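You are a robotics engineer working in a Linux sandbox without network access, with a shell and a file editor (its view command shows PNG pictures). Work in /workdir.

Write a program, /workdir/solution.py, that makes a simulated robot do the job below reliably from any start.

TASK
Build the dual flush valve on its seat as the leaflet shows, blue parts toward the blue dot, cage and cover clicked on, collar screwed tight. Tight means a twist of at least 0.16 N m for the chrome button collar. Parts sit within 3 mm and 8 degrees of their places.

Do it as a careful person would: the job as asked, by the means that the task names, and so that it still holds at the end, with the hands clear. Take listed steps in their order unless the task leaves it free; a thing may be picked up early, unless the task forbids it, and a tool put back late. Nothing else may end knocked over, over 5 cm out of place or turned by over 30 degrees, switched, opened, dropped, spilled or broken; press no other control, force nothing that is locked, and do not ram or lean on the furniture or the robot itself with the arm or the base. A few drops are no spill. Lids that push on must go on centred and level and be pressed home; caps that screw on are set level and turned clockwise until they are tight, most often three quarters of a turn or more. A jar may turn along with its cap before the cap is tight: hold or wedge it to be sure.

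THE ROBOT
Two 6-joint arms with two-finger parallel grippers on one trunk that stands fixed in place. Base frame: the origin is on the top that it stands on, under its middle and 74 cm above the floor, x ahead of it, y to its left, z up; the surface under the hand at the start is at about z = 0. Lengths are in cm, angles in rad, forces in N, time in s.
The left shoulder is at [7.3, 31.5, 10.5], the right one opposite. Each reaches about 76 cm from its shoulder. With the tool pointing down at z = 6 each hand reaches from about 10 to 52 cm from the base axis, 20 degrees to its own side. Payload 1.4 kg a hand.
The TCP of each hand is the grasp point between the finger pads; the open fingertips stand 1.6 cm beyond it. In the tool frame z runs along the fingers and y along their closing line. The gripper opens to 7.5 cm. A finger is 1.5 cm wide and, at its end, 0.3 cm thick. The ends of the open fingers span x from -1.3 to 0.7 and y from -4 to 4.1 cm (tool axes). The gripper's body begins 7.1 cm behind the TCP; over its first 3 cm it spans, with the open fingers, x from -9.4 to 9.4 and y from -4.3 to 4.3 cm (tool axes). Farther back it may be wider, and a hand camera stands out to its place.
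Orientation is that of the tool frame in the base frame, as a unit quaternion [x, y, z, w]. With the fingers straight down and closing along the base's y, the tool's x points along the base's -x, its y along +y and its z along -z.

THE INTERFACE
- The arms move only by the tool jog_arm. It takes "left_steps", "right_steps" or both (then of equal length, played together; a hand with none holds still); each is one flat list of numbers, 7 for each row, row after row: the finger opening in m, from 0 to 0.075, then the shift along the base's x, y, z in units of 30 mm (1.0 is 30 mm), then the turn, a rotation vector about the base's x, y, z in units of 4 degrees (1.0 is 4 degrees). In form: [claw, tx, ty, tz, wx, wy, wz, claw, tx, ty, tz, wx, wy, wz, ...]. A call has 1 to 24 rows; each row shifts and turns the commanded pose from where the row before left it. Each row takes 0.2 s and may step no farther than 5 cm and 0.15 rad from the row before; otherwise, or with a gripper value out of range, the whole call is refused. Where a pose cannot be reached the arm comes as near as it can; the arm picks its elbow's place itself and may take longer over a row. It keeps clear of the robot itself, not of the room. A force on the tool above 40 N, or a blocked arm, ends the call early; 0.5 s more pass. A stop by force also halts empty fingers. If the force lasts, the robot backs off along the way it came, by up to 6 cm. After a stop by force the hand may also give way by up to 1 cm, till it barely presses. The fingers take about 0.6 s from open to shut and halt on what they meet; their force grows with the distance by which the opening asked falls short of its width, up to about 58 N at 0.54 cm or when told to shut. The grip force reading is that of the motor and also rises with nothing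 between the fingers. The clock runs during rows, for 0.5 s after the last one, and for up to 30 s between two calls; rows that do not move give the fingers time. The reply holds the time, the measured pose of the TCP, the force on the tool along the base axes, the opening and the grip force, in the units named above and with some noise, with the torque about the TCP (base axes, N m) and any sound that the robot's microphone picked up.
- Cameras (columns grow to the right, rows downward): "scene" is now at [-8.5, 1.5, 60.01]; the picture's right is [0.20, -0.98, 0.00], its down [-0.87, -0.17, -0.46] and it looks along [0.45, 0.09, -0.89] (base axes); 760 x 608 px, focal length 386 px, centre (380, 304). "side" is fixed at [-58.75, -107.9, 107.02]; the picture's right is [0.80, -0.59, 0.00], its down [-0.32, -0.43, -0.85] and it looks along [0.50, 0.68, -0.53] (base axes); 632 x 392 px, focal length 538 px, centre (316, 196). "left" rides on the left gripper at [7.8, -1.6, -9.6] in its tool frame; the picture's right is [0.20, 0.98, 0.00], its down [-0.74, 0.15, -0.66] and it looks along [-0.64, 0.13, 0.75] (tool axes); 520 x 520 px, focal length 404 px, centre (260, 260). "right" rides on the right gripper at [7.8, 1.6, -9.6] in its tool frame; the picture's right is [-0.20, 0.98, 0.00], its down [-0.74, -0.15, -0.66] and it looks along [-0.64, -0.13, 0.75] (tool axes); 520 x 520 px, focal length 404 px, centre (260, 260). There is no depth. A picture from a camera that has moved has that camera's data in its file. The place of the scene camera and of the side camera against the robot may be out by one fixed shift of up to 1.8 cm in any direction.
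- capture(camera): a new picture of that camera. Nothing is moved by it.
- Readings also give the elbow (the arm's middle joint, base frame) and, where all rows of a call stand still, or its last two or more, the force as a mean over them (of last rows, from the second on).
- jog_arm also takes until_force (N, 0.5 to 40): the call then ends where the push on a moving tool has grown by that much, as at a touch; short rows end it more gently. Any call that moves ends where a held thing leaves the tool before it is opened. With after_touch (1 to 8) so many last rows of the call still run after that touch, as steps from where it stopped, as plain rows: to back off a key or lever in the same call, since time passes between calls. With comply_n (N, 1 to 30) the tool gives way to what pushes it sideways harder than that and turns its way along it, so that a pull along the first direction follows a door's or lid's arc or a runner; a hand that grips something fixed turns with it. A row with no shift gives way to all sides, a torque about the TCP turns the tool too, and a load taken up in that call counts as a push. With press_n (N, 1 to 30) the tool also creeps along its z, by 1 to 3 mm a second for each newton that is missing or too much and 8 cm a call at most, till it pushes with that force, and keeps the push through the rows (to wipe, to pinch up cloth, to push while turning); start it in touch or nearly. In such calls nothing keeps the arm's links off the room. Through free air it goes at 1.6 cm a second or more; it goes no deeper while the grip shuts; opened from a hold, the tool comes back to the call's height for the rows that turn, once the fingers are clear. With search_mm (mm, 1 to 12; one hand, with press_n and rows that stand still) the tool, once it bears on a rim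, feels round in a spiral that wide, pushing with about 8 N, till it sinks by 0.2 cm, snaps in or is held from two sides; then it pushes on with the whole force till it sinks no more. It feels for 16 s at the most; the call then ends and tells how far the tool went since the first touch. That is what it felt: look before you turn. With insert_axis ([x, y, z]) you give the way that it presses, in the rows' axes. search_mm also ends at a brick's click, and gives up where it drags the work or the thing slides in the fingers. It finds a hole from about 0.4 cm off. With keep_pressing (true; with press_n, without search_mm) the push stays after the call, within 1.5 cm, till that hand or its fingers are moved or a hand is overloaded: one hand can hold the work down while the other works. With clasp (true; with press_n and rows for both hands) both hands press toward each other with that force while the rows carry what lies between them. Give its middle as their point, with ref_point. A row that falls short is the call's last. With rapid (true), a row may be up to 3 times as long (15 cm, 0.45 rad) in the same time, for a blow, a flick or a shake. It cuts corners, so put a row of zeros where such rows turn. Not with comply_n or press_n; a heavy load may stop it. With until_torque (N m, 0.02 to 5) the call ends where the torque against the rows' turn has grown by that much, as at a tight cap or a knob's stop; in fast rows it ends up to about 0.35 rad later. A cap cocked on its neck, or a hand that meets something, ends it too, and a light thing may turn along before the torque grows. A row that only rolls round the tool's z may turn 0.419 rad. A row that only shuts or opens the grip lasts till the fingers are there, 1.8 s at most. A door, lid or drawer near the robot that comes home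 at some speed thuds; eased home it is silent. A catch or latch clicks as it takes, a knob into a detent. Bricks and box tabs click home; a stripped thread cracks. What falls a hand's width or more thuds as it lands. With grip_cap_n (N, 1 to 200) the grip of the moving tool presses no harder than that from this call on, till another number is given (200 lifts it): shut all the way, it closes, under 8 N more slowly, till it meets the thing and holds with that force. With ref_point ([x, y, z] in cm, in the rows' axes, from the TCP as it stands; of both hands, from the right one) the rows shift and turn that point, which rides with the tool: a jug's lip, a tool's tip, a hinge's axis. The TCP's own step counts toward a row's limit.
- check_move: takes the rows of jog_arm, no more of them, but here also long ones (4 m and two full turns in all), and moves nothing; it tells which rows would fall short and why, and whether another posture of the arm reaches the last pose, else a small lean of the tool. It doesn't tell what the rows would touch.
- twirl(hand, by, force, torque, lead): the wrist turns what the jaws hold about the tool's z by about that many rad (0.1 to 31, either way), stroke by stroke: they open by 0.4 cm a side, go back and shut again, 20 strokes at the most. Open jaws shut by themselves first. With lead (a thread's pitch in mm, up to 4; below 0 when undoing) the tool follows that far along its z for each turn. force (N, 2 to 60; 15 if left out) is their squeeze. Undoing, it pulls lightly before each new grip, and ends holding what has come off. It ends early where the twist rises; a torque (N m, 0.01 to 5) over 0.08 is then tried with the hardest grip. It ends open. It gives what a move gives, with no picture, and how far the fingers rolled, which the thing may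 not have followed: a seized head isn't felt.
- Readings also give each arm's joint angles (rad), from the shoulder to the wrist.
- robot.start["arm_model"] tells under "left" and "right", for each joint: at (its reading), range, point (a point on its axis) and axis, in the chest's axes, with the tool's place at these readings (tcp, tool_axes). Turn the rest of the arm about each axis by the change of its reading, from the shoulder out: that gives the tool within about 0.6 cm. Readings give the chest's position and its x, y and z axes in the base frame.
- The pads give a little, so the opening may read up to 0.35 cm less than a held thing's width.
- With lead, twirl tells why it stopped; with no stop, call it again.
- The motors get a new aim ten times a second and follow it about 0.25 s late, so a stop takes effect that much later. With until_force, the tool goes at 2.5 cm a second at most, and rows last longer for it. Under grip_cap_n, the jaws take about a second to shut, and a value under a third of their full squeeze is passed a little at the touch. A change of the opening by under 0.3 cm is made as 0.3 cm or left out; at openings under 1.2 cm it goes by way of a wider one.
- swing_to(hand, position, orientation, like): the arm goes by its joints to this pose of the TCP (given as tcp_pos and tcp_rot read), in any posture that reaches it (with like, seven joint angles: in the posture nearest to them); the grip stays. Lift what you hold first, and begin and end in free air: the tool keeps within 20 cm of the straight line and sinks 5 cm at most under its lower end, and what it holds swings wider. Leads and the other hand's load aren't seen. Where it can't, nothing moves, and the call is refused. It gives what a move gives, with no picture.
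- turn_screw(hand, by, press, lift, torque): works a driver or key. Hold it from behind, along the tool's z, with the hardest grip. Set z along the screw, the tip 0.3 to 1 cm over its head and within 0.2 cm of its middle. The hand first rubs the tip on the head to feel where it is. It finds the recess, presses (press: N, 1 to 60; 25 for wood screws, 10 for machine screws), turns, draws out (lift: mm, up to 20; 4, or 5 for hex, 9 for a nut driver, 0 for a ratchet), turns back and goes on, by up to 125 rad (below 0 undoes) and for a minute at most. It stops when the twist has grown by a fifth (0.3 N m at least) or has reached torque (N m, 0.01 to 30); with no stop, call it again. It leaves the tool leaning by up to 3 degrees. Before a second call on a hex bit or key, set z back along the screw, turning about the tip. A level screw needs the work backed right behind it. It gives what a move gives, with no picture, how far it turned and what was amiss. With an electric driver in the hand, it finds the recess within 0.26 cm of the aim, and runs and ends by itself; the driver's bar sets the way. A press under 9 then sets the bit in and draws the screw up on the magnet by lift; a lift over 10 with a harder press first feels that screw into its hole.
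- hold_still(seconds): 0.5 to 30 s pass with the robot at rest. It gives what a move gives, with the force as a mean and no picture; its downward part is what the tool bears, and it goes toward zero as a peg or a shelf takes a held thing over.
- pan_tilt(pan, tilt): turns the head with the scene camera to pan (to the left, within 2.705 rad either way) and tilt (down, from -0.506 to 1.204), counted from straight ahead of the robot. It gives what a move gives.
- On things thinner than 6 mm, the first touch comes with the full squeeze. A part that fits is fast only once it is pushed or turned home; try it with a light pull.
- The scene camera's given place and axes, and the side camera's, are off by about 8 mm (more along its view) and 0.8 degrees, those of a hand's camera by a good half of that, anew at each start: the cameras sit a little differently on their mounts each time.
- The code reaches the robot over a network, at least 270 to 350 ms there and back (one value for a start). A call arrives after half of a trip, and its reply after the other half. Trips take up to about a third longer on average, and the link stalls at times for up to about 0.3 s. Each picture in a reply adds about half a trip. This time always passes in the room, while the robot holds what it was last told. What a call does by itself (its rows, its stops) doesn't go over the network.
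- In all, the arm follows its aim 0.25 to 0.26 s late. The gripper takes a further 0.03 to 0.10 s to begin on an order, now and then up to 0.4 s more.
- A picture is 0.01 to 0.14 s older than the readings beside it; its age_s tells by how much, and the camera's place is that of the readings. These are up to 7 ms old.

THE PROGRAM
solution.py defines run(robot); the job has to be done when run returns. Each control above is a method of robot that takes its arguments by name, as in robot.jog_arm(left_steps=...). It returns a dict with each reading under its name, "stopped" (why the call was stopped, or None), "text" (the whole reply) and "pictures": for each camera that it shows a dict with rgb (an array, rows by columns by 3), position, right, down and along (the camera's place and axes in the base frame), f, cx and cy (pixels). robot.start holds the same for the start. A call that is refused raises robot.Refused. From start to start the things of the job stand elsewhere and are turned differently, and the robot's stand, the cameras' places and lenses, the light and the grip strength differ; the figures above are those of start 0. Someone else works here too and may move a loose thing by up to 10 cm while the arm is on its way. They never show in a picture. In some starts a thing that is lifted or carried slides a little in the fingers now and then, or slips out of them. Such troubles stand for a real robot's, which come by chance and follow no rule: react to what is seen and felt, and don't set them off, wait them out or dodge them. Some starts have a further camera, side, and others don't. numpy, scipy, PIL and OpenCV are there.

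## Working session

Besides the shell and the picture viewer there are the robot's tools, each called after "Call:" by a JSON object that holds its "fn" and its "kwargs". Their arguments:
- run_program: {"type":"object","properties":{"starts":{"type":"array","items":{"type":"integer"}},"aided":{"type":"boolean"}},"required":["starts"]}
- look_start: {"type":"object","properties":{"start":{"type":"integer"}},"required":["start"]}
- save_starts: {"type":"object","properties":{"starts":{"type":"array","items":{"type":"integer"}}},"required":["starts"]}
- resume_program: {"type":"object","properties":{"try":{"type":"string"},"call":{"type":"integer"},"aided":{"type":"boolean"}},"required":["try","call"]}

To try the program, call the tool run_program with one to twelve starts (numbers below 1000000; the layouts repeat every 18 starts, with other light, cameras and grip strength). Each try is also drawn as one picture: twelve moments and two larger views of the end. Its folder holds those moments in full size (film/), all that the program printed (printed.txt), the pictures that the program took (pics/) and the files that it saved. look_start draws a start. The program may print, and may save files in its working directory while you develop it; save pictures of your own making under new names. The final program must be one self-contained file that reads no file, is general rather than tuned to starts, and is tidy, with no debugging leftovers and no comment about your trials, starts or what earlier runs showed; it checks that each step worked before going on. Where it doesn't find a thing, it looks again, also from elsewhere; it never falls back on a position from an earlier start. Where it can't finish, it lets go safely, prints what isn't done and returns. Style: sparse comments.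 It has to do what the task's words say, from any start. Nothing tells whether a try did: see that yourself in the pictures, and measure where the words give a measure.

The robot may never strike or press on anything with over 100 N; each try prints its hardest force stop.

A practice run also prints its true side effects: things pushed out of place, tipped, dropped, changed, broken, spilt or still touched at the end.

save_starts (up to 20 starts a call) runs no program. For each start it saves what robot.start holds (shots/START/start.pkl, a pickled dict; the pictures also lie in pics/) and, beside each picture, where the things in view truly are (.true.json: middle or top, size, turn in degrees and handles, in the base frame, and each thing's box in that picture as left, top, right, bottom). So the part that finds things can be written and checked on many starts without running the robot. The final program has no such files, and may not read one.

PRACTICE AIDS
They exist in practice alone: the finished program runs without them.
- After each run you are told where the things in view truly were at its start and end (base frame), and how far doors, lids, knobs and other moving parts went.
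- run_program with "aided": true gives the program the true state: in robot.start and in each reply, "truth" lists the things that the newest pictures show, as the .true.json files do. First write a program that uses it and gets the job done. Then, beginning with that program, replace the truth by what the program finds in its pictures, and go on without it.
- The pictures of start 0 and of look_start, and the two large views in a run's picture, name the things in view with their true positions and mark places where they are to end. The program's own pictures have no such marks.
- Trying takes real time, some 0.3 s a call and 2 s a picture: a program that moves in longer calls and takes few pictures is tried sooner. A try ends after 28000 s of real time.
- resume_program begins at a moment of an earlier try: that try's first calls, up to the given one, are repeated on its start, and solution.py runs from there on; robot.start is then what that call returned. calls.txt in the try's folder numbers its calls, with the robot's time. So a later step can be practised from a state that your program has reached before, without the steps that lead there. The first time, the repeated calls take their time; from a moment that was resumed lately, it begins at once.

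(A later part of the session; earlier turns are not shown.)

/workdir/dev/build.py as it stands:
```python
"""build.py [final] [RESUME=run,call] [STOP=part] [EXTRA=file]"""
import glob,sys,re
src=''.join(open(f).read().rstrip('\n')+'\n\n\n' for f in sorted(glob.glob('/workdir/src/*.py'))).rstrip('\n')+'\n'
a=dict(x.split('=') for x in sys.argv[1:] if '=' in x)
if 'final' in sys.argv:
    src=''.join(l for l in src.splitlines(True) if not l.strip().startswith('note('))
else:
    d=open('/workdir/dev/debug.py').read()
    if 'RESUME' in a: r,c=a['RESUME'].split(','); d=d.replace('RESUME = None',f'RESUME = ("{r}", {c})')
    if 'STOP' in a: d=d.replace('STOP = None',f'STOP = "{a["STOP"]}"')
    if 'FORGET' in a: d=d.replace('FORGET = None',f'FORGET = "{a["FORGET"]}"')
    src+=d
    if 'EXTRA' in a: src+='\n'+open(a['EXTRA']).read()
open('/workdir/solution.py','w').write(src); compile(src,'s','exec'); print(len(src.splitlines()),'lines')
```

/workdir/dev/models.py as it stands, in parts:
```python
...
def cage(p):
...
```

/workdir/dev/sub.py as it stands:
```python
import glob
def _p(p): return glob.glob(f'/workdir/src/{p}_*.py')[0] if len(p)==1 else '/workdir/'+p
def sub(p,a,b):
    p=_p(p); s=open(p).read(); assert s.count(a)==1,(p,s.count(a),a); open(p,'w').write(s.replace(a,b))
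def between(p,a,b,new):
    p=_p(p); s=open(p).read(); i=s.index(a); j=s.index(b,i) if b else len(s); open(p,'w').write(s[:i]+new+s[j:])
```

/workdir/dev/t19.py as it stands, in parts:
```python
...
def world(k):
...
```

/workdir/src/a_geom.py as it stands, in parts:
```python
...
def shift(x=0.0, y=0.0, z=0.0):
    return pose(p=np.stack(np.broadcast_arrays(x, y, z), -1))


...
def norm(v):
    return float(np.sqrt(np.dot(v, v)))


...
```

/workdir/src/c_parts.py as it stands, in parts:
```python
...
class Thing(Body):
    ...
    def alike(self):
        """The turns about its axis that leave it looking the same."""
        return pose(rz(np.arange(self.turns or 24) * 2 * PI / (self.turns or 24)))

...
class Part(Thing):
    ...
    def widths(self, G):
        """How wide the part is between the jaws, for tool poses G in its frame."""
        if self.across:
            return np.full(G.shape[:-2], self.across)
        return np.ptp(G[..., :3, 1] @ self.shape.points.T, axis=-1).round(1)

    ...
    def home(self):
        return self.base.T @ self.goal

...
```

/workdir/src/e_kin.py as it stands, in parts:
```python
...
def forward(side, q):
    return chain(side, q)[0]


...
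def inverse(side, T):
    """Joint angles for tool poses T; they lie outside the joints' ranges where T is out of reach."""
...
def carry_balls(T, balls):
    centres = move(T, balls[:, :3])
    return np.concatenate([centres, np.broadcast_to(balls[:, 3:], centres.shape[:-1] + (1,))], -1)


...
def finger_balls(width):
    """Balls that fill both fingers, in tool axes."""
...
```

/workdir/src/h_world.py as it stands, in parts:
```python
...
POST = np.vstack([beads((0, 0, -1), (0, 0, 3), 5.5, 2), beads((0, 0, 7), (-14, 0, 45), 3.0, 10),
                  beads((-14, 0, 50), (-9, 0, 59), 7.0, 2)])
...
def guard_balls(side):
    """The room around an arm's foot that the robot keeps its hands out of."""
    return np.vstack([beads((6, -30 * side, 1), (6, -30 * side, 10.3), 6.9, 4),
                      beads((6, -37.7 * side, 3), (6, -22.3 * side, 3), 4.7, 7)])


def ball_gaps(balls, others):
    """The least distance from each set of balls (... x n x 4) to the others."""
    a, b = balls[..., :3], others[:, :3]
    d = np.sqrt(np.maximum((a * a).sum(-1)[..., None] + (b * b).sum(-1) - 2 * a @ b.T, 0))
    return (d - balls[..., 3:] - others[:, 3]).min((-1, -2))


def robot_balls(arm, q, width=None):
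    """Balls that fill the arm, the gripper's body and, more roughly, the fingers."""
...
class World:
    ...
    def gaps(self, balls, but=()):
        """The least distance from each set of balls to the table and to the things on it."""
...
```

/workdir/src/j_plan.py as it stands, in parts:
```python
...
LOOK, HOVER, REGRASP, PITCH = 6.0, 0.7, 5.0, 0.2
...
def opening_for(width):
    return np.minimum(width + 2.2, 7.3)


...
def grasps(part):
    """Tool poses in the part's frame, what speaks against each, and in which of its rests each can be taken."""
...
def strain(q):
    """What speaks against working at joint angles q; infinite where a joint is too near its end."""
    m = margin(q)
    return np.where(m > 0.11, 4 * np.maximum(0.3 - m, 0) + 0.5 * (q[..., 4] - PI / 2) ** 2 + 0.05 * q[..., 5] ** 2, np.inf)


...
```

```bash
cd /workdir && cat src/g_arm.py src/e_kin.py
```

```text
# ---------------------------------------------------------------- moving an arm

# The joints' friction, as half their dead band in rad, and their stiffness in N m / rad.
PLAY = np.array([6.5, 11, 10, 9, 8, 6]) / 1e3
STIFFNESS = np.array([80, 90, 85, 9, 10, 10])
GEARING = np.array([1, 1, 1.009, 1, 1, 1])


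class Trouble(Exception):
    """A step did not go as planned; it may be tried again after a new look."""


MISHAPS = (Trouble, ArithmeticError, LookupError, ValueError)


class Listener:
    """The robot, with a count of the catches that it has heard snap shut and not pop open again."""

    def __init__(self, robot):
        self.robot, self.start, self.clicks = robot, robot.start, 0

    def __getattr__(self, name):
        def call(**arguments):
            try:
                reply = getattr(self.robot, name)(**arguments)
            except self.robot.Refused as refusal:
                raise Trouble(f"the robot refused {name} ({refusal})") from None
            heard = "".join(reply["text"].split("heard:")[1:])
            self.clicks += heard.count("snap") - heard.count("pop")
            return reply
        return call


def windup(side, q, force):
    """How far the soft joints must be commanded past q for the tool to push down with force."""
    T, points, axes = chain(side, q)
    lever = T[..., None, :3, 3] - points
    return -force * np.cross(axes, lever)[..., 2] / 100 / STIFFNESS


class Arm:
    """One arm. Its poses and joint angles are the true ones, as far as the calibration tells them."""

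    def __init__(self, robot, name):
        self.robot, self.name, self.side = robot, name, SIDE[name]
        self.zero_error, self.footing = 1.7 * (1 - GEARING), np.eye(4)
        self.read(robot.start)
        self.aim, self.target, self.opening = self.reading, self.q, min(self.width, 7.5)
        self.given_mount = inv(self.reading) @ View(robot.start["pictures"][name]).T
        self.mount = self.given_mount
        self.held = self.grip = None
        self.span, self.squeeze, self.match = 0.0, 200, 1.0

    def read(self, reply):
        self.reading = pose(quat_matrix(reply[self.name + "_tcp_rot"]), reply[self.name + "_tcp_pos"])
        self.width = reply[self.name + "_gripper_width"]
        self.force = np.array(reply.get(self.name + "_mean force", reply[self.name + "_wrist_force"]))
        self.torque = np.array(reply[self.name + "_wrist_torque"])

    def true_pose(self, motors):
        return self.footing @ forward(self.side, motors * GEARING + self.zero_error)

    def motors(self, q):
        return (inverse(self.side, inv(self.footing) @ forward(self.side, q)) - self.zero_error) / GEARING

    @property
    def q(self):
        return inverse(self.side, self.T)

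    @property
    def T(self):
        return self.true_pose(inverse(self.side, self.reading))

    @property
    def aimed(self):
        return forward(self.side, self.target)

    def touches(self):
        return self.force[2] > 5.5

    def fingers(self):
        return Body(jaws_shape(round(self.width, 1)), self.T)

    def picture(self):
        view = View(self.robot.capture(camera=self.name)["pictures"][self.name], self.T @ self.mount)
        view.arm, view.joints = self, inverse(self.side, self.reading)
        view.screens = [(self.fingers().shape, inv(self.mount))]
        view.size[1] *= 0.82
        return view

    def jog(self, steps, **modes):
        rows = [np.r_[self.opening / 100, d[:3] / 3, d[3:] / (4 * DEG)] for d in steps]
        reply = self.robot.jog_arm(**{self.name + "_steps": np.concatenate(rows).tolist()}, grip_cap_n=self.squeeze, **modes)
        self.read(reply)
        stopped = reply["stopped"] or ("out of reach" if "out of reach" in reply["text"] else "")
        if self.held and self.opening == 0 and ("left the tool" in stopped or self.width < max(self.span - 0.7, 0.25)):
            self.held.lose((self.T @ self.grip @ shift(*self.held.shape.middle))[:3, 3], fell=True)
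            stopped, self.held = f"the {self.held.name} slipped out", None
        if stopped and not ("search_mm" in modes and self.held):
            self.aim, self.target = self.reading, self.q
            raise Trouble(f"the {self.name} arm stopped short ({stopped})")

    def play(self, poses):
        """Commands the poses, one to a row."""
        steps, at = [], self.aim
        for T in poses:
            d = gap(at, T)
            n = int(max(norm(d[:3]) / 4.8, norm(d[3:]) / 0.145)) + 1
            steps, at = steps + [d / n] * n, T
        for k in range(0, len(steps), 24):
            self.jog(steps[k:k + 24])
        self.aim = at

    def follow(self, path, free=False, force=0.0):
        """Runs through joint angles, each joint led by its friction; in free air the lag that is left is learnt."""
        path = np.asarray(path)
        lead = PLAY * np.clip(np.diff(np.vstack([self.target, path]), axis=0) / 3e-4, -1, 1)
        commands = self.motors(path) + lead + windup(self.side, path, force)
        self.play(forward(self.side, np.vstack([commands, commands[-1]])))
        self.target = path[-1]
        if free and not self.touches():
            miss, travel = self.q - path[-1], path[-1] - path[max(len(path) - 5, 0)]
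            share = 1.0 if np.abs(miss).max() > 0.03 else 0.45 * (travel * lead[-1] > 0.009 * PLAY)
            self.aim = forward(self.side, commands[-1] + share * miss)

    def swing(self, corners):
        """Moves through free air, straight in joint angles from corner to corner."""
        path = []
        for a, b in zip([self.target] + list(corners), corners):
            T = forward(self.side, np.linspace(a, b, 9))
            moves = np.array([gap(A, B) for A, B in zip(T, T[1:])])
            length, turn = np.linalg.norm(moves.reshape(-1, 2, 3), axis=2).sum(0)
            t = np.linspace(0, 1, int(max(length / 3, turn / 0.1, np.abs(b - a).max() / 0.1)) + 3)[1:, None]
            path += list(a + (b - a) * (t - 0.6 * np.sin(2 * PI * t) / (2 * PI)))
        self.follow(path, free=True)

    def slide(self, T, pace=1.0, free=False):
        """Moves the tool straight to T, by pace at each row."""
        d = gap(self.aimed, T)
        n = int(max(norm(d[:3]), 20 * norm(d[3:])) / pace) + 1
        path = inverse(self.side, np.array([nudge(self.aimed, d * t) for t in np.linspace(0, 1, n + 1)[1:]]))
        if margin(path).min() < min(0.04, margin(self.target)):
            raise Trouble(f"the {self.name} arm cannot reach that far")
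        self.follow(path, free)

    def run_in(self, T, approach):
        """Runs up to T from the offset approach, so that every joint arrives in motion and its lag is learnt."""
        q = inverse(self.side, T)
        if margin(q) < 0.04:
            raise Trouble(f"the {self.name} arm cannot reach that far")
        run_up = q - inverse(self.side, pose(p=approach) @ T)
        run_up = np.where(run_up < -1e-6, -1, 1) * np.maximum(np.abs(run_up), 0.012)
        self.follow(np.clip(q - np.outer((1, 1, 1 / 2, 1 / 6, 0), run_up), LOW + 0.02, HIGH - 0.02), free=True)

    def rise(self, height):
        """Goes straight up, or as nearly so as the joints allow."""
        path = inverse(self.side, shift(z=np.linspace(0, height, int(height / 0.6) + 2)[1:]) @ self.aimed)
        self.follow(np.clip(path, LOW + 0.04, HIGH - 0.04))

    def reach(self, T):
        """Runs the open fingers in to T along their own direction, once more if they end too deep or too shallow."""
        for _ in range(4):
            self.slide(T @ shift(z=-3.2), 1.2, free=True)
            self.run_in(T @ shift(z=-2.4), -0.8 * T[:3, 2])
            self.slide(T, 0.4, free=True)
            miss = gap(T, self.T)[:3] @ T[:3, :3]
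            note("reach", arm=self, miss=gap(T, self.T))
            if norm(miss / (0.3, 0.4, 0.15)) < 1 or self.touches():
                break
        if norm(miss) > 0.6:
            self.slide(self.aimed @ shift(z=-3), free=True)
            raise Trouble(f"the {self.name} hand was held up on its way in")

    def settle(self, T, within, approach):
        """Brings the held part to T precisely; backs off if it meets something."""
        for attempt in range(12):
            self.run_in(T @ inv(self.grip), approach)
            note("settle", arm=self, q=((self.q - self.target) * 1e3).round(1), miss=gap(T, self.T @ self.grip))
            if self.touches():
                return self.rise(1.5)
            if self.held.misses_by(self.T @ self.grip, T) < within * (0.85 + 0.04 * attempt):
                break

    def sink(self, depth, down=-UP, force=3, **modes):
        """Lets the tool creep down by depth, or till it bears on something with force; gives how far it went."""
        start, gone = self.reading, 0.0
        while gone < depth - 0.2:
            rows = int(np.clip((depth - gone) / 0.31 + 0.9, 2, 24))
            self.jog(np.zeros((rows, 6)), press_n=force, insert_axis=list(down), **modes)
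            before, gone = gone, gap(start, self.reading)[:3] @ down
            note("sink", arm=self, rows=rows, gone=round(float(gone), 2), miss=gap(start, self.reading))
            if modes or gone - before < 0.2 * (rows - 1.3):
                break
        self.target = self.q
        wound = forward(self.side, self.target + windup(self.side, self.target, np.clip(self.force[2] - 1.3, 0, 8)))
        self.aim = pose(p=gap(start, self.reading)[:3] + UP * gap(self.aimed, wound)[2]) @ self.aim
        return gone

    def press(self, force):
        """Pushes straight down about this hard where the tool stands; 0 ends the push."""
        start = inverse(self.side, self.aim)
        wound = windup(self.side, self.target, force)
        end = self.motors(self.target) + wound + PLAY * np.clip(wound / PLAY, -1, 1)
        path = np.linspace(start, end, int(np.abs(end - start).max() / 0.02) + 2)[1:]
        self.play(forward(self.side, np.vstack([path, end, end])))

    def jaws(self, opening, squeeze=200):
        self.opening, self.squeeze = float(np.clip(opening, 0, 7.5)), squeeze
        self.play([self.aim] * 2)
# ---------------------------------------------------------------- kinematics

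SIDE = {"left": -1, "right": 1}
LOW = np.array([-2.58, -1.536, 0.5, -1.536, 0.035, -2.06])
HIGH = np.array([3.02, 2.06, 3.054, 1.536, 3.107, 2.06])
DOWN = np.diag([-1.0, 1.0, -1.0])
UPPER_ARM, FOREARM, WRIST, HAND = 26.4, np.array([24.5, 0, 6.0]), 7.4, np.array([4.4, 0, 16.63])


def chain(side, q):
    """The tool pose, and a point on each joint's axis with its direction, for joint angles q (... x 6)."""
    q = np.moveaxis(np.asarray(q, float), -1, 0)
    A = rz(side * q[0])
    foot = np.array([6, -30 * side, 10.5]) + 0 * A[..., 0]
    shoulder = foot + 2 * A[..., 0]
    elbow = shoulder + UPPER_ARM * (A @ ry(q[1]))[..., 2]
    wrist = elbow + A @ ry(q[1] + q[2] - PI / 2) @ FOREARM
    B = A @ ry(q[1] + q[2] + q[3] - PI)
    knuckle = wrist - WRIST * B[..., 2]
    C = B @ rx(-side * (q[4] - PI / 2))
    R = C @ rz(-side * q[5]) @ DOWN
    points = np.stack([foot, shoulder, elbow, wrist, knuckle, knuckle], -2)
    axes = np.stack([side * A[..., 2], A[..., 1], A[..., 1], A[..., 1], -side * B[..., 0], -side * C[..., 2]], -2)
    return pose(R, knuckle + R @ HAND), points, axes


def forward(side, q):
    return chain(side, q)[0]


def jacobian(side, q, point):
    _, points, axes = chain(side, q)
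    return np.c_[np.cross(axes, point - points), axes].T


def inverse(side, T):
    """Joint angles for tool poses T; they lie outside the joints' ranges where T is out of reach."""
    R = T[..., :3, :3]
    w = T[..., :3, 3] - R @ HAND - [6, -30 * side, 10.5]
    heading = np.arctan2(w[..., 1], w[..., 0])
    M = rz(-heading) @ R @ DOWN
    pitch = np.arctan2(M[..., 0, 2], M[..., 2, 2])
    r, z = np.hypot(w[..., 0], w[..., 1]) - 2 + WRIST * np.sin(pitch), w[..., 2] + WRIST * np.cos(pitch)
    fore = norm(FOREARM)
    c = (r * r + z * z - UPPER_ARM ** 2 - fore ** 2) / (2 * UPPER_ARM * fore)
    bend = np.arccos(np.clip(c, -1, 1))
    q2 = np.arctan2(r, z) - np.arctan2(fore * np.sin(bend), UPPER_ARM + fore * np.cos(bend))
    q3 = bend + np.arctan2(FOREARM[2], FOREARM[0])
    q5 = PI / 2 + side * np.arcsin(np.clip(M[..., 1, 2], -1, 1))
    q6 = -side * np.arctan2(M[..., 1, 0], M[..., 1, 1])
    return np.stack([side * heading, q2, q3, pitch + PI - q2 - q3, q5, q6], -1)


def margin(q):
    """How far the joints are from their ends, and the wrist from standing over the arm's foot."""
    fore = q[..., 1] + q[..., 2] - PI / 2
    out = 2 + UPPER_ARM * np.sin(q[..., 1]) + FOREARM[0] * np.cos(fore) + FOREARM[2] * np.sin(fore) + WRIST * np.cos(fore + q[..., 3])
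    return np.minimum(np.minimum(q - LOW, HIGH - q).min(-1), (out - 4) / 20)


def tool_pose(point, heading, tilt):
    """The tool at point with level jaws, its fingers leaning by tilt from straight down toward heading."""
    return pose(rz(heading) @ ry(-np.asarray(tilt)) @ DOWN, point)


def beads(a, b, radius, n):
    """Balls (x, y, z, radius) in a row from a to b."""
    at = np.linspace(0, 1, n)[:, None]
    centres = np.asarray(a, float)[..., None, :] * (1 - at) + np.asarray(b, float)[..., None, :] * at
    return np.concatenate([centres, np.full(centres.shape[:-1] + (1,), radius)], -1)


def carry_balls(T, balls):
    centres = move(T, balls[:, :3])
    return np.concatenate([centres, np.broadcast_to(balls[:, 3:], centres.shape[:-1] + (1,))], -1)


def arm_balls(side, q):
    """Balls that fill the arm from the shoulder to the gripper's motor."""
    T, points, axes = chain(side, q)
    _, shoulder, elbow, wrist, knuckle, _ = np.moveaxis(points, -2, 0)
    across = axes[..., 1, :]
    along = unit(wrist - elbow)
    crook = elbow + 5.5 * np.cross(along, across) + 1.5 * along
    outward = -side * axes[..., 4, :]
    return np.concatenate([beads(shoulder, elbow, np.linspace([4.5], [6.0], 7), 7), beads(crook, wrist, 4.3, 7),
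                           beads(wrist + 4 * outward, knuckle + 6 * outward, 3.8, 2),
                           beads(knuckle, knuckle + 6 * T[..., :3, 2], 3.5, 3)], -2)


def palm_balls(side, width):
    """Balls that fill the gripper's body and camera, in tool axes."""
    rails = [beads((x, -3.2, -8.3), (x, 3.2, -8.3), 1.6, 4) for x in (-8.3, -5.7, -3.1, -0.5)]
    sleds = [beads((-9.2, s * (width / 2 + 1.3), -6.3), (-0.4, s * (width / 2 + 1.3), -6.3), 1.4, 5) for s in (-1, 1)]
    stalk = [beads((0.5, 0.5 * side, -11), (5, 1.2 * side, -10.5), 1.0, 3), [(8.4, 1.7 * side, -10.3, 2.2)]]
    return np.vstack(rails + sleds + stalk + [[(-8.8, 0, -11.5, 2.6)]])


def finger_balls(width):
    """Balls that fill both fingers, in tool axes."""
    rows = []
    for z, far, back in ((1.57, -0.45, 0.3), (1.05, -1.05, 0.41), (0.4, -1.55, 0.52), (-0.3, -2.25, 0.64), (-1.1, -3.0, 0.8),
                         (-2.1, -3.9, 1.2), (-3.3, -4.95, 1.7), (-4.6, -7.6, 2.25)):
        r = back / 2
        n = int((0.72 - far - back) / (0.35 + r)) + 2
        rows += [beads((0.72 - r, s * (width / 2 + r), z), (far + r, s * (width / 2 + r), z), r, n) for s in (-1, 1)]
    return np.vstack(rows)
```

```bash
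cd /workdir/dev && cat t19.py && cat > t25.py <<'E'
from t19 import *
w=world(13); cage=w.parts[2]
for p in w.parts[:2]: p.T=p.home(); p.fitted=True; p.doubt=0
G,own,usable=grasps(cage)
for t in w.things: t.doubt=0.1
print(cage.T.round(2))
for arm in w.arms:
    spins=cage.alike()
    T=(cage.T@spins[:,None]@G).reshape(-1,4,4); gi=np.tile(np.arange(len(G)),len(spins))
    k=np.flatnonzero((np.abs(T[:,2,1])<0.45)&(T[:,2,2]<-0.43))
    T=T[k]; gi=gi[k]
    q=inverse(arm.side,np.array([T,T@shift(z=-LOOK),shift(z=3)@T,T@shift(z=-2.5)]))
    c=strain(q).max(0)+(np.arccos(-T[:,2,2].clip(-1,1))/0.8)**2+5*np.abs(T[:,2,1])
    ok=np.flatnonzero(c<np.inf)
    print(arm.name,len(k),len(ok))
    rows=[]
    for i in ok:
        qq=q[:,i]; width=float(opening_for(cage.widths(G[gi[i]])))
        bulk=robot_balls(arm,qq,width)
        fine=np.concatenate([bulk[:,2:-16]+[0,0,0,.4],carry_balls(forward(arm.side,qq),finger_balls(width))],1)
        a=w.gaps(fine,[cage]).min()
        b=ball_gaps(bulk,POST).min()-1; b2=ball_gaps(bulk,guard_balls(-arm.side)).min()-1
        d=ball_gaps(bulk[:,14:],guard_balls(arm.side)).min()
        upper = bulk[:, None, :7, :3] - bulk[:, 19:, None, :3]
        e=((np.linalg.norm(upper, axis=-1) - bulk[:, 19:, None, 3]).min((1, 2)) - 5.0).min()
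        rows.append((min(a,b,b2,d,e),c[i],a,b,b2,d,e,*T[i,:3,2],*T[i,:3,0]))
    rows=np.array(rows); np.set_printoptions(suppress=True,precision=2,linewidth=200)
    print(rows[np.argsort(-rows[:,0])[:12]])
E
python3 t25.py
```

```text
from lib import *
import lib
class R:
    def __init__(s,st): s.start=st
def world(k):
    st=pickle.load(open(f'../shots/{k}/start.pkl','rb')); w=Planner(R(st)); v=View(st['pictures']['scene']); tr=start_truth(k)
    w.leaflet.T=find_leaflet(v,w.leaflet,[])[1]; w.leaflet.doubt=0.7
    for t in [w.seat]+w.loose[:2]:
        t.T=find(v,t,w.standing())[0][1]
    for p in w.parts:
        n=short(p.name)
        if 'rod' in n:
            sg=np.sign(w.stand.T[1,0])*(1 if 'blue' in n else -1); p.T=w.stand.T@shift(2.1*sg,0,0.6)
        else: p.T=p.at_rest(tr[n]); p.doubt=0.5
    return w
def show(tag,**k):
    if tag=='plan':
        G=k['G']; print(f"{k['part'].name[:1]+k['part'].name[-3:]}:{k['arm'].name[0]} {k['cost'][0]:.1f}+{k['cost'][1]:.1f} t{np.arctan2(-G[2,0],-G[2,2])/DEG:.0f}",end='')
        print("" if 'chain' not in k else f" via{len(k['chain'])}",end=' | ')
lib.note=show
if __name__=='__main__':
  for k in map(int,sys.argv[1:]):
    w=world(k); t0=time.time(); print(k,w.seat.T[:2,3].round(),end=' ')
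    if k==int(sys.argv[1]): print([len(grasps(p)[0]) for p in w.parts])
    for p in w.parts:
        try:
            for i in range(6):
                arm,T,G,dest,rel=w.plan(p)
                if rel:
                    if p.twin: arm.held,arm.grip=p,inv(G); print('w%.1f r%.2f'%(p.widths(G),w.release_height(arm,p.base.T@dest)),end=' '); arm.held=None
                    break
                p.T=dest
        except (Trouble,TypeError) as e: print('TROUBLE',e,end=' | ')
        p.T=p.home(); p.fitted=True; p.doubt=0
    print('%.0fs'%(time.time()-t0))
[[ -0.91  -0.04   0.41  11.79]
 [ -0.41   0.08  -0.91 -11.87]
 [  0.    -1.    -0.09   3.57]
 [  0.     0.     0.     1.  ]]
left 175 24
[[-0.93  0.79  2.23 -0.04 -0.93 17.83 21.36  0.26 -0.59 -0.77 -0.31  0.7  -0.64]
 [-0.95  0.44  2.33  1.88 -0.95 20.33 20.53  0.2  -0.46 -0.87 -0.35  0.79 -0.5 ]
 [-0.98  0.2   2.45  4.1  -0.98 23.   17.57  0.14 -0.31 -0.94 -0.38  0.86 -0.34]
 [-1.15  0.2   1.97  4.11 -1.15 23.2  17.77  0.14 -0.31 -0.94 -0.38  0.86 -0.34]
 [-1.15  0.44  1.95  2.09 -1.15 20.64 20.84  0.2  -0.46 -0.87 -0.35  0.79 -0.5 ]
 [-1.15  0.79  1.96  0.19 -1.15 18.27 21.84  0.26 -0.59 -0.77 -0.31  0.7  -0.64]
 [-1.33  0.79  2.1   0.81 -1.33 18.99 22.3   0.26 -0.59 -0.77 -0.31  0.7  -0.64]
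 [-1.34  0.44  2.21  2.88 -1.34 21.46 21.09  0.2  -0.46 -0.87 -0.35  0.79 -0.5 ]
 [-1.35  0.2   2.33  5.05 -1.35 24.18 17.37  0.14 -0.31 -0.94 -0.38  0.86 -0.34]
 [-1.37  0.78  1.75  1.84 -1.37 20.29 23.29  0.26 -0.59 -0.77 -0.31  0.7  -0.64]
 [-1.37  0.44  1.74  3.93 -1.37 22.61 21.54  0.2  -0.46 -0.87 -0.35  0.79 -0.5 ]
 [-1.37  0.2   1.76  5.85 -1.37 25.26 17.01  0.14 -0.31 -0.94 -0.38  0.86 -0.34]]
right 175 92
[[ 0.    0.49  2.61  4.16 22.    0.    3.11  0.07 -0.16 -0.98  0.4  -0.9   0.17]
 [-0.06  0.26  2.69  6.16 23.75 -0.06  3.28 -0.   -0.   -1.    0.41 -0.91 -0.  ]
 [-0.1   0.37  1.97  9.85 27.21 -0.1   1.61 -0.14  0.31 -0.94  0.38 -0.86 -0.34]
 [-0.1   0.13  2.02  7.83 25.34 -0.1   2.7  -0.07  0.16 -0.98  0.4  -0.9  -0.17]
 [-0.11  0.16  2.09  5.89 23.66 -0.11  3.09 -0.   -0.   -1.    0.41 -0.91 -0.  ]
 [-0.11  0.97  1.95 11.86 29.19 -0.11  0.71 -0.2   0.46 -0.87  0.35 -0.79 -0.5 ]
 [-0.11  0.4   2.05  4.12 21.95 -0.11  3.02  0.07 -0.16 -0.98  0.4  -0.9   0.17]
 [-0.12  0.23  2.6   8.29 25.65 -0.12  2.66 -0.07  0.16 -0.98  0.4  -0.9  -0.17]
 [-0.18  0.49  2.48 10.42 27.69 -0.18  1.53 -0.14  0.31 -0.94  0.38 -0.86 -0.34]
 [-0.19  1.86  1.96 13.41 31.2  -0.19  0.13 -0.26  0.59 -0.77  0.31 -0.7  -0.64]
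 [-0.22  1.11  2.35 12.5  29.78 -0.22  0.54 -0.2   0.46 -0.87  0.35 -0.79 -0.5 ]
 [-0.33  1.45  2.14 14.43 31.99 -0.31 -0.33 -0.2   0.46 -0.87  0.35 -0.79 -0.5 ]]
```

```bash
cd /workdir && cat src/c_parts.py && ls dev
```

```text
def ring(material, inner, outer, height, bevel=0.0, mouth=0.0):
    """A ring with bevelled outer corners and a bevelled bore."""
    profile = [(inner + mouth, 0), (outer - bevel, 0), (outer, bevel), (outer, height - bevel), (outer - bevel, height),
               (inner + mouth, height), (inner, height - mouth), (inner, mouth), (inner + mouth, 0)]
    return Shape().turned(material, [p for p, before in zip(profile, [None] + profile) if p != before])


def seat_shape():
    s = Shape().box(WOOD, -8.2, 8.2, -5.2, 5.2, 0, 1.2).turned(WHITE, [(3.9, 1.2), (3.9, 2.4), (0, 2.4)])
    s.turned(WHITE, [(2.95, 2.4), (2.95, 2.65), (2.8, 2.8), (2.6, 2.8), (2.45, 2.65), (2.45, 2.4)])
    s.disc(BLACK, (0, 0), 1.17, 2.4)
    for a in (-1, 1):
        s.box(WHITE, 3 * a, 6.2 * a, -1.28, 1.28, 1.2, 2.398).disc(BLUE if a > 0 else GREEN, (7.2 * a, 0), 0.68, 1.2)
        for b in (-1, 1):
            s.box(WHITE, 4.4 * a, 6 * a, 0.85 * b, 1.28 * b, 2.4, 2.95).disc(STEEL, (7.5 * a, 4.5 * b), 0.33, 1.2)
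    return s.done(0.4)


def stand_shape():
    s = Shape().box(WOOD, -4.2, 4.2, -1.8, 1.8, 0, 0.6)
    for a in (-1, 1):
        s.turned(WOOD, [(0.7, 0.6), (0.7, 2), (0.4, 2), (0.4, 0.6)], (2.1 * a, 0))
        for b in (-1, 1):
            s.disc(STEEL, (3.5 * a, 1.1 * b), 0.33, 0.6)
    return s.done(0.25)


def nest_shape():
    s = Shape().box(WOOD, -2.5, 2.5, -2.5, 2.5, 0, 0.6)
    return s.turned(WOOD, [(1.7, 0.6), (1.7, 1.3), (1.1, 1.3), (1.1, 0.6)]).done()


def leaflet_shape():
    foot = [(-9.65, -21, 0), (9.65, -21, 0), (9.65, 21, 0), (-9.65, 21, 0)]
    return Shape().block(WHITE, foot, [(5.5, -21, 26.4), (5.8, -21, 26.4), (5.8, 21, 26.4), (5.5, 21, 26.4)]).done(1)


def tube_shape():
    return Shape().turned(GREY, [(0.78, 0), (1, 0), (1, 0.7), (2.1, 0.7), (2.1, 1), (2, 1.1), (1.09, 1.1), (1.09, 7.7),
                                 (0.99, 7.8), (0.78, 7.8), (0.78, 0)]).done()


def cage_shape():
    s = ring(WHITE, 3.02, 3.5, 0.9).turned(WHITE, [(2.58, 3.4), (2.8, 3.4), (2.8, 8.8), (2.58, 8.8), (2.58, 3.4)])
    for a in (-1, 1):
        s.box(WHITE, 3.3 * a, 6 * a, -0.78, 0.78, 0.002, 0.898)
        s.turned(BLUE if a > 0 else GREEN, [(0.7, 0.9), (0.7, 2.96), (0.3, 2.96), (0.3, 10.3), (0.2, 10.4), (0, 10.4)],
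                 (5 * a, 0))
    for k in range(4):
        ends = [[(r0, -0.5, z), (r1, -0.5, z), (r1, 0.5, z), (r0, 0.5, z)] for r0, r1, z in ((3.05, 3.47, 0.8), (2.48, 2.9, 3.7))]
        s.block(WHITE, *(np.array(ends) @ rz(PI / 4 + k * PI / 2).T))
    return s.done(0.35)


def cover_shape():
    s = Shape().turned(GREY, [(0, 0), (2.8, 0), (2.8, 0.8), (2.7, 0.9), (2.4, 0.9), (2.4, 2.15), (2.25, 2.3), (2.08, 2.3),
                              (2.08, 0.8), (0, 0.8)])
    for a in (-1, 1):
        s.turned(GREY, [(0.64, 0.8), (0.64, 2.4), (0.45, 2.4), (0.33, 2.28), (0.33, 0.8)], (a, 0))
        s.box(GREY, 2.6 * a, 4.55 * a, -0.6, 0.6, 0.002, 0.818)
        s.turned(GREY, [(0.32, 0), (0.8, 0), (0.8, 0.82), (0.32, 0.82), (0.32, 0)], (5 * a, 0))
    return s.done(0.25)


def collar_shape():
    return Shape().turned(CHROME, [(2.5, 0), (2.85, 0), (2.85, 1.5), (2.8, 1.5), (2.8, 3.25), (2.65, 3.4), (2.25, 3.4),
                                   (2.13, 3.28), (2.13, 1.4), (2.5, 1.4), (2.5, 0)]).done()


def rod_shape(colour):
    return Shape().turned(colour, [(0, 0), (0.22, 0), (0.29, 0.08), (0.29, 3.72), (0.22, 3.8), (0, 3.8)]).done(0.2)


def button_shape(colour):
    a = np.linspace(-1, 1, 13) * np.arccos(0.08 / 2.045)
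    s = Shape().prism(WHITE, 2.045 * np.c_[np.cos(a), np.sin(a)], 1.2, 2.2).disc(colour, (1.03, 0), 0.58, 2.2)
    half = [(1.96, 0.56), (1.68, 1.17), (1, 1.78), (0.08, 1.6)]
    s.prism(WHITE, [(x, -y) for x, y in half[::-1]] + [(2.04, 0)] + half, 0, 1.2)
    return s.turned(GREY, [(0, -0.004), (0.4, -0.004)], (1, 0)).done(0.25)


@lru_cache(maxsize=None)
def jaws_shape(width):
    """Both fingers, in tool axes."""
    levels = [(1.6, -0.3, 0.28), (1.2, -0.8, 0.38), (-1.02, -2.96, 0.76), (-3.33, -4.95, 1.71), (-5.12, -8.15, 2.45)]
    s = Shape()
    for side in (-1, 1):
        sections = [[(x, side * (y + width / 2), z) for x, y in ((0.72, lean), (far, lean), (far, back), (0.72, back))]
                    for z, far, back in levels for lean in [0.053 * (1.6 - z) - 0.04]]
        for a, b in zip(sections, sections[1:]):
            s.block(FINGER, a, b)
    return s.done(0.25)


class Thing(Body):
    """Something on the table; T is where it is believed to be, give or take doubt, or None.

    turns: how many turns about its axis look alike (0: all). lies: how else than upright it may rest.
    """

    def __init__(self, name, shape, colour, turns, lies=()):
        super().__init__(shape, None)
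        self.name, self.colour, self.turns, self.doubt = name, colour, turns, 0.0
        self.rests = []
        for R in (np.eye(3), *lies):
            middle = R @ shape.middle
            self.rests.append(pose(R, (-middle[0], -middle[1], -(shape.points @ R[2]).min())))
        self.odds, self.not_at = [1.0] + [0.7] * len(lies), []

    def alike(self):
        """The turns about its axis that leave it looking the same."""
        return pose(rz(np.arange(self.turns or 24) * 2 * PI / (self.turns or 24)))

    def spun_like(self, T, like):
        """T turned about the thing's axis, as far as that leaves it looking the same, to be nearest to like."""
        M = T[:3, :3].T @ like[:3, :3]
        angle = np.arctan2(M[1, 0] - M[0, 1], M[0, 0] + M[1, 1])
        return T @ pose(rz(angle - (wrap(angle, 2 * PI / self.turns) if self.turns else 0)))

    def at_rest(self, T):
        """The pose in which it comes to rest if it is let go at T."""
        poses = T @ self.alike()
        _, i, k = min((norm(P[2, :3] - R[2, :3]), i, k) for i, P in enumerate(poses) for k, R in enumerate(self.rests))
        M = poses[i, :3, :3] @ self.rests[k][:3, :3].T
        yaw = np.arctan2(M[1, 0] - M[0, 1], M[0, 0] + M[1, 1])
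        return pose(rz(yaw), move(T, self.shape.middle) * [1, 1, 0]) @ self.rests[k]


class Part(Thing):
    """A part of the valve.

    It belongs at goal in the frame of base. It is clear of the valve from clear above there, and its close fit begins
    at entry. The jaws take it where it is this far across (None: all of it), at one of the heights holds and with the
    force squeeze; it clicks under push.
    """

    def __init__(self, name, shape, colour, turns, lies, base, goal, entry, across, holds, squeeze, clear=0.0, push=0.0):
        super().__init__(name, shape, colour, turns, lies)
        self.base, self.goal, self.entry, self.clear, self.push = base, goal, entry, max(entry, clear), push
        self.across, self.holds, self.squeeze = across, holds, squeeze
        self.fitted, self.failed, self.last_seen, self.twin = False, [], None, None

    def widths(self, G):
        """How wide the part is between the jaws, for tool poses G in its frame."""
        if self.across:
            return np.full(G.shape[:-2], self.across)
        return np.ptp(G[..., :3, 1] @ self.shape.points.T, axis=-1).round(1)

    def pinch(self, heading):
        """Where level jaws that close across heading meet the part: the middle, and how far the two places are staggered."""
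        if self.across:
            return 0.0, 0.0, 0.0
        points = self.shape.points[self.shape.points[:, 2] >= 0] @ rz(heading)
        low, high = (points[s * points[:, 1] > (s * points[:, 1]).max() - 0.02].mean(0) for s in (-1, 1))
        return *(rz(heading) @ (low + high) / 2)[:2], abs(high[0] - low[0])

    def lose(self, near, fell=False):
        """Forgets where the part is; after a fall it may lie any way up."""
        self.T, self.last_seen, self.fitted = None, near, False
        if fell:
            self.odds, self.not_at = [1.0] * len(self.rests), []

    def miss(self):
        """Notes that the part is not to be had where it was thought to be."""
        self.not_at.append(self.middle())
        self.lose(self.middle())

    def beside(self):
        """Whether it has to go in beside its twin."""
        return bool(self.twin and self.twin.fitted)

    def home(self):
        return self.base.T @ self.goal

    def misses_by(self, T, goal):
        """About how far sideways the part's rim at T is from where it is at goal, after sinking."""
        d = gap(T, goal)
        return norm(np.r_[d[:2], 2.5 * d[3:5], 0.7 * self.shape.radius * d[5] * (self.turns > 0)])


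def valve_parts(seat):
    """The parts in the leaflet's order; the seat's x axis points to the blue dot."""
    side, over = [rx(PI / 2)], [rx(PI)]
    washer = Part("washer", ring(RED, 1.1, 2.4, 1.0, 0.1, 0.1).done(), RED, 0, [], seat, shift(z=2.4), 0.55, 4.8, [0.85], 8)
    tube = Part("lift tube", tube_shape(), GREY, 0, [rx(98.5 * DEG)], washer, shift(z=0.3), 0.7, 2.18, [6.6, 4.0], 20)
    cage = Part("cage", cage_shape(), WHITE, 1, [rx(-95 * DEG), rx(95 * DEG)], seat, shift(z=2.4), 0.55, 5.6, [7.8, 6.8, 5.4],
                45, clear=8.1, push=26)
    cage.odds = [0.95, 1.0, 0.9]
    floats = [Part(f"{name} float", ring(colour, 0.34, r, h, 0.2, 0.15).done(0.25), colour, 0, side, cage, shift(x, 0, 2.96),
                   7.44, 2 * r, [h - 0.9, h / 2], 15) for name, colour, r, h, x in (("blue", BLUE, 1.8, 4.2, 5), ("green", GREEN, 1.5, 2.6, -5))]
    cover = Part("cover", cover_shape(), GREY, 2, over, cage, shift(z=8.8), 1.6, 4.8, [1.7], 45, push=26)
    colours = (("blue", BLUE, 0), ("green", GREEN, PI))
    rods = [Part(f"{name} push rod", rod_shape(colour), colour, 0, side, cover, pose(rz(yaw)) @ shift(1, 0, 0.87), 1.55, 0.58,
                 [3.1, 1.9], 15) for name, colour, yaw in colours]
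    collar = Part("collar", collar_shape(), CHROME, 0, side + over, cover, shift(z=0.9), 1.4, 5.6, [2.4], 25, clear=3.8)
    buttons = [Part(f"{name} button", button_shape(colour), WHITE, 1, over + [ry(PI / 2), ry(-PI / 2)], cover,
                    pose(rz(yaw), (0, 0, 3.47)), 1.2, None, [1.9], 20, clear=2.2) for name, colour, yaw in colours]
    buttons[0].twin, buttons[1].twin = buttons[::-1]
    return [washer, tube, cage, *floats, cover, *rods, collar, *buttons]
base0.py
bot0.py
build.py
cal1.pkl
cat.py
debug.py
ex1.py
ex2.py
ex3.py
ex4.py
ex5.py
ex6.py
ex7.py
ex8.py
ex9.py
k0.py
lg.sh
lib.py
models.py
mont.py
plot.py
replay.py
rerun.py
show.py
sinks.py
sub.py
sum.sh
t1.py
t10.py
t11.py
t12.py
t13.py
t14.py
t15.py
t16.py
t17.py
t18.py
t19.py
t2.py
t20.py
t21.py
t22.py
t23.py
t23b.py
t24.py
t25.py
t26.py
t27.py
t3.py
t4.py
t5.py
t6.py
t6h.py
t7.py
t8.py
t9.py
```

```bash
cd /workdir/dev && python3 - <<'E'
from sub import *
sub('c','5.6, [7.8, 6.8, 5.4],','5.6, [7.8, 6.8, 5.4, 4.5],')
E
cd /workdir && python3 dev/build.py && cd dev && python3 t19.py 13 9 && cat lib.py | head -30
```

```text
2314 lines
13 [34.  2.] [16, 129, 2388, 136, 136, 384, 68, 68, 78, 420, 420]
wher:l 0.8+1.1 t5 | lube:l 0.1+0.1 t15 | cage:r 1.5+13.7 t-85 via2 | cage:r 1.2+7.4 t-45 via1 | cage:r 0.5+0.5 t25 | boat:l 0.2+0.7 t20 | goat:r 0.2+0.6 t20 | cver:l 0.7+0.2 t20 | brod:r 0.3+0.5 t25 | grod:r 0.3+0.6 t25 | clar:r 0.3+2.5 t25 | bton:l 1.6+1.4 t25 | w2.0 r0.00 gton:r 2.3+10.7 t35 via1 | gton:l 2.4+2.6 t35 | w4.1 r0.30 18s
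9 [34. -7.] wher:r 0.8+1.1 t5 | lube:r 0.1+0.1 t15 | cage:r 0.3+13.7 t-95 via2 | cage:r 1.3+7.3 t-45 via1 | cage:r 0.6+0.4 t20 | boat:l 0.5+0.9 t20 | goat:r 0.3+0.7 t20 | cver:l 0.8+0.5 t25 | brod:r 0.2+0.3 t20 | grod:r 0.2+0.4 t20 | clar:r 0.4+2.0 t25 | bton:l 2.8+1.3 t35 | w4.1 r0.00 w3.8 r0.90 18s
import pickle,glob,json,time,sys,os
os.environ['OPENBLAS_NUM_THREADS']='1'
for f in sorted(glob.glob('/workdir/src/*.py')): exec(compile(open(f).read(),f,'exec'))
exec(open('/workdir/dev/models.py').read())
from mont import mont
np.set_printoptions(precision=2,suppress=True,linewidth=170)
def draw(view,found,scale=2,box=None,col=None):
    pts=np.vstack([e.view.project(move(e.body.T,e.local)) for e in found if e.view is view]+[np.zeros((0,2))])
    if box is None:
        lo=np.maximum(pts.min(0)-15,0).astype(int); hi=np.minimum(pts.max(0)+15,view.size).astype(int)
    else: lo,hi=np.array(box[:2]),np.array(box[2:])
    im=cv2.resize(view.rgb[lo[1]:hi[1],lo[0]:hi[0],::-1],None,fx=scale,fy=scale,interpolation=cv2.INTER_CUBIC)
    for e in found:
        if e.view is not view or not len(e.local): continue
        px=e.view.project(move(e.body.T,e.local))
        ok=(e.score*np.exp(-0.5*(e.misses()/1.0)**2)).max(1)>0.25 if hasattr(e,'score') else np.ones(len(px),bool)
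        for p,o in zip(px,ok):
            q=((p-lo+0.5)*scale-0.5)*16; cv2.circle(im,(int(q[0]),int(q[1])),20,(255,0,255) if o else (0,255,255),-1,cv2.LINE_AA,4)
    return im
def aim(v,b,bodies,reach=45,step=1.5):
    e=Edges(v,b,bodies)
    if len(e.local)<10: return 0
    d,sc=e.best_shift(reach,step)
    c=move(b.T,b.shape.middle); v.T=pose(turn_onto(v.rays(v.project(c)+d),unit(c-v.T[:3,3]))@v.T[:3,:3],v.T[:3,3])
    return sc
def ba(make,p,items,fixed=(),reaches=(8,6,4,3,2.5,2),extra=(),sp=0.3):
    """items: (view, body, ties, other bodies); views are free"""
    keys=[k for k in p if k not in fixed]; p0=dict(p); n=len(keys)
    for reach in reaches:
        sh=make(p); sh2=[make({**p,k:p[k]+1e-5}) for k in keys]
```

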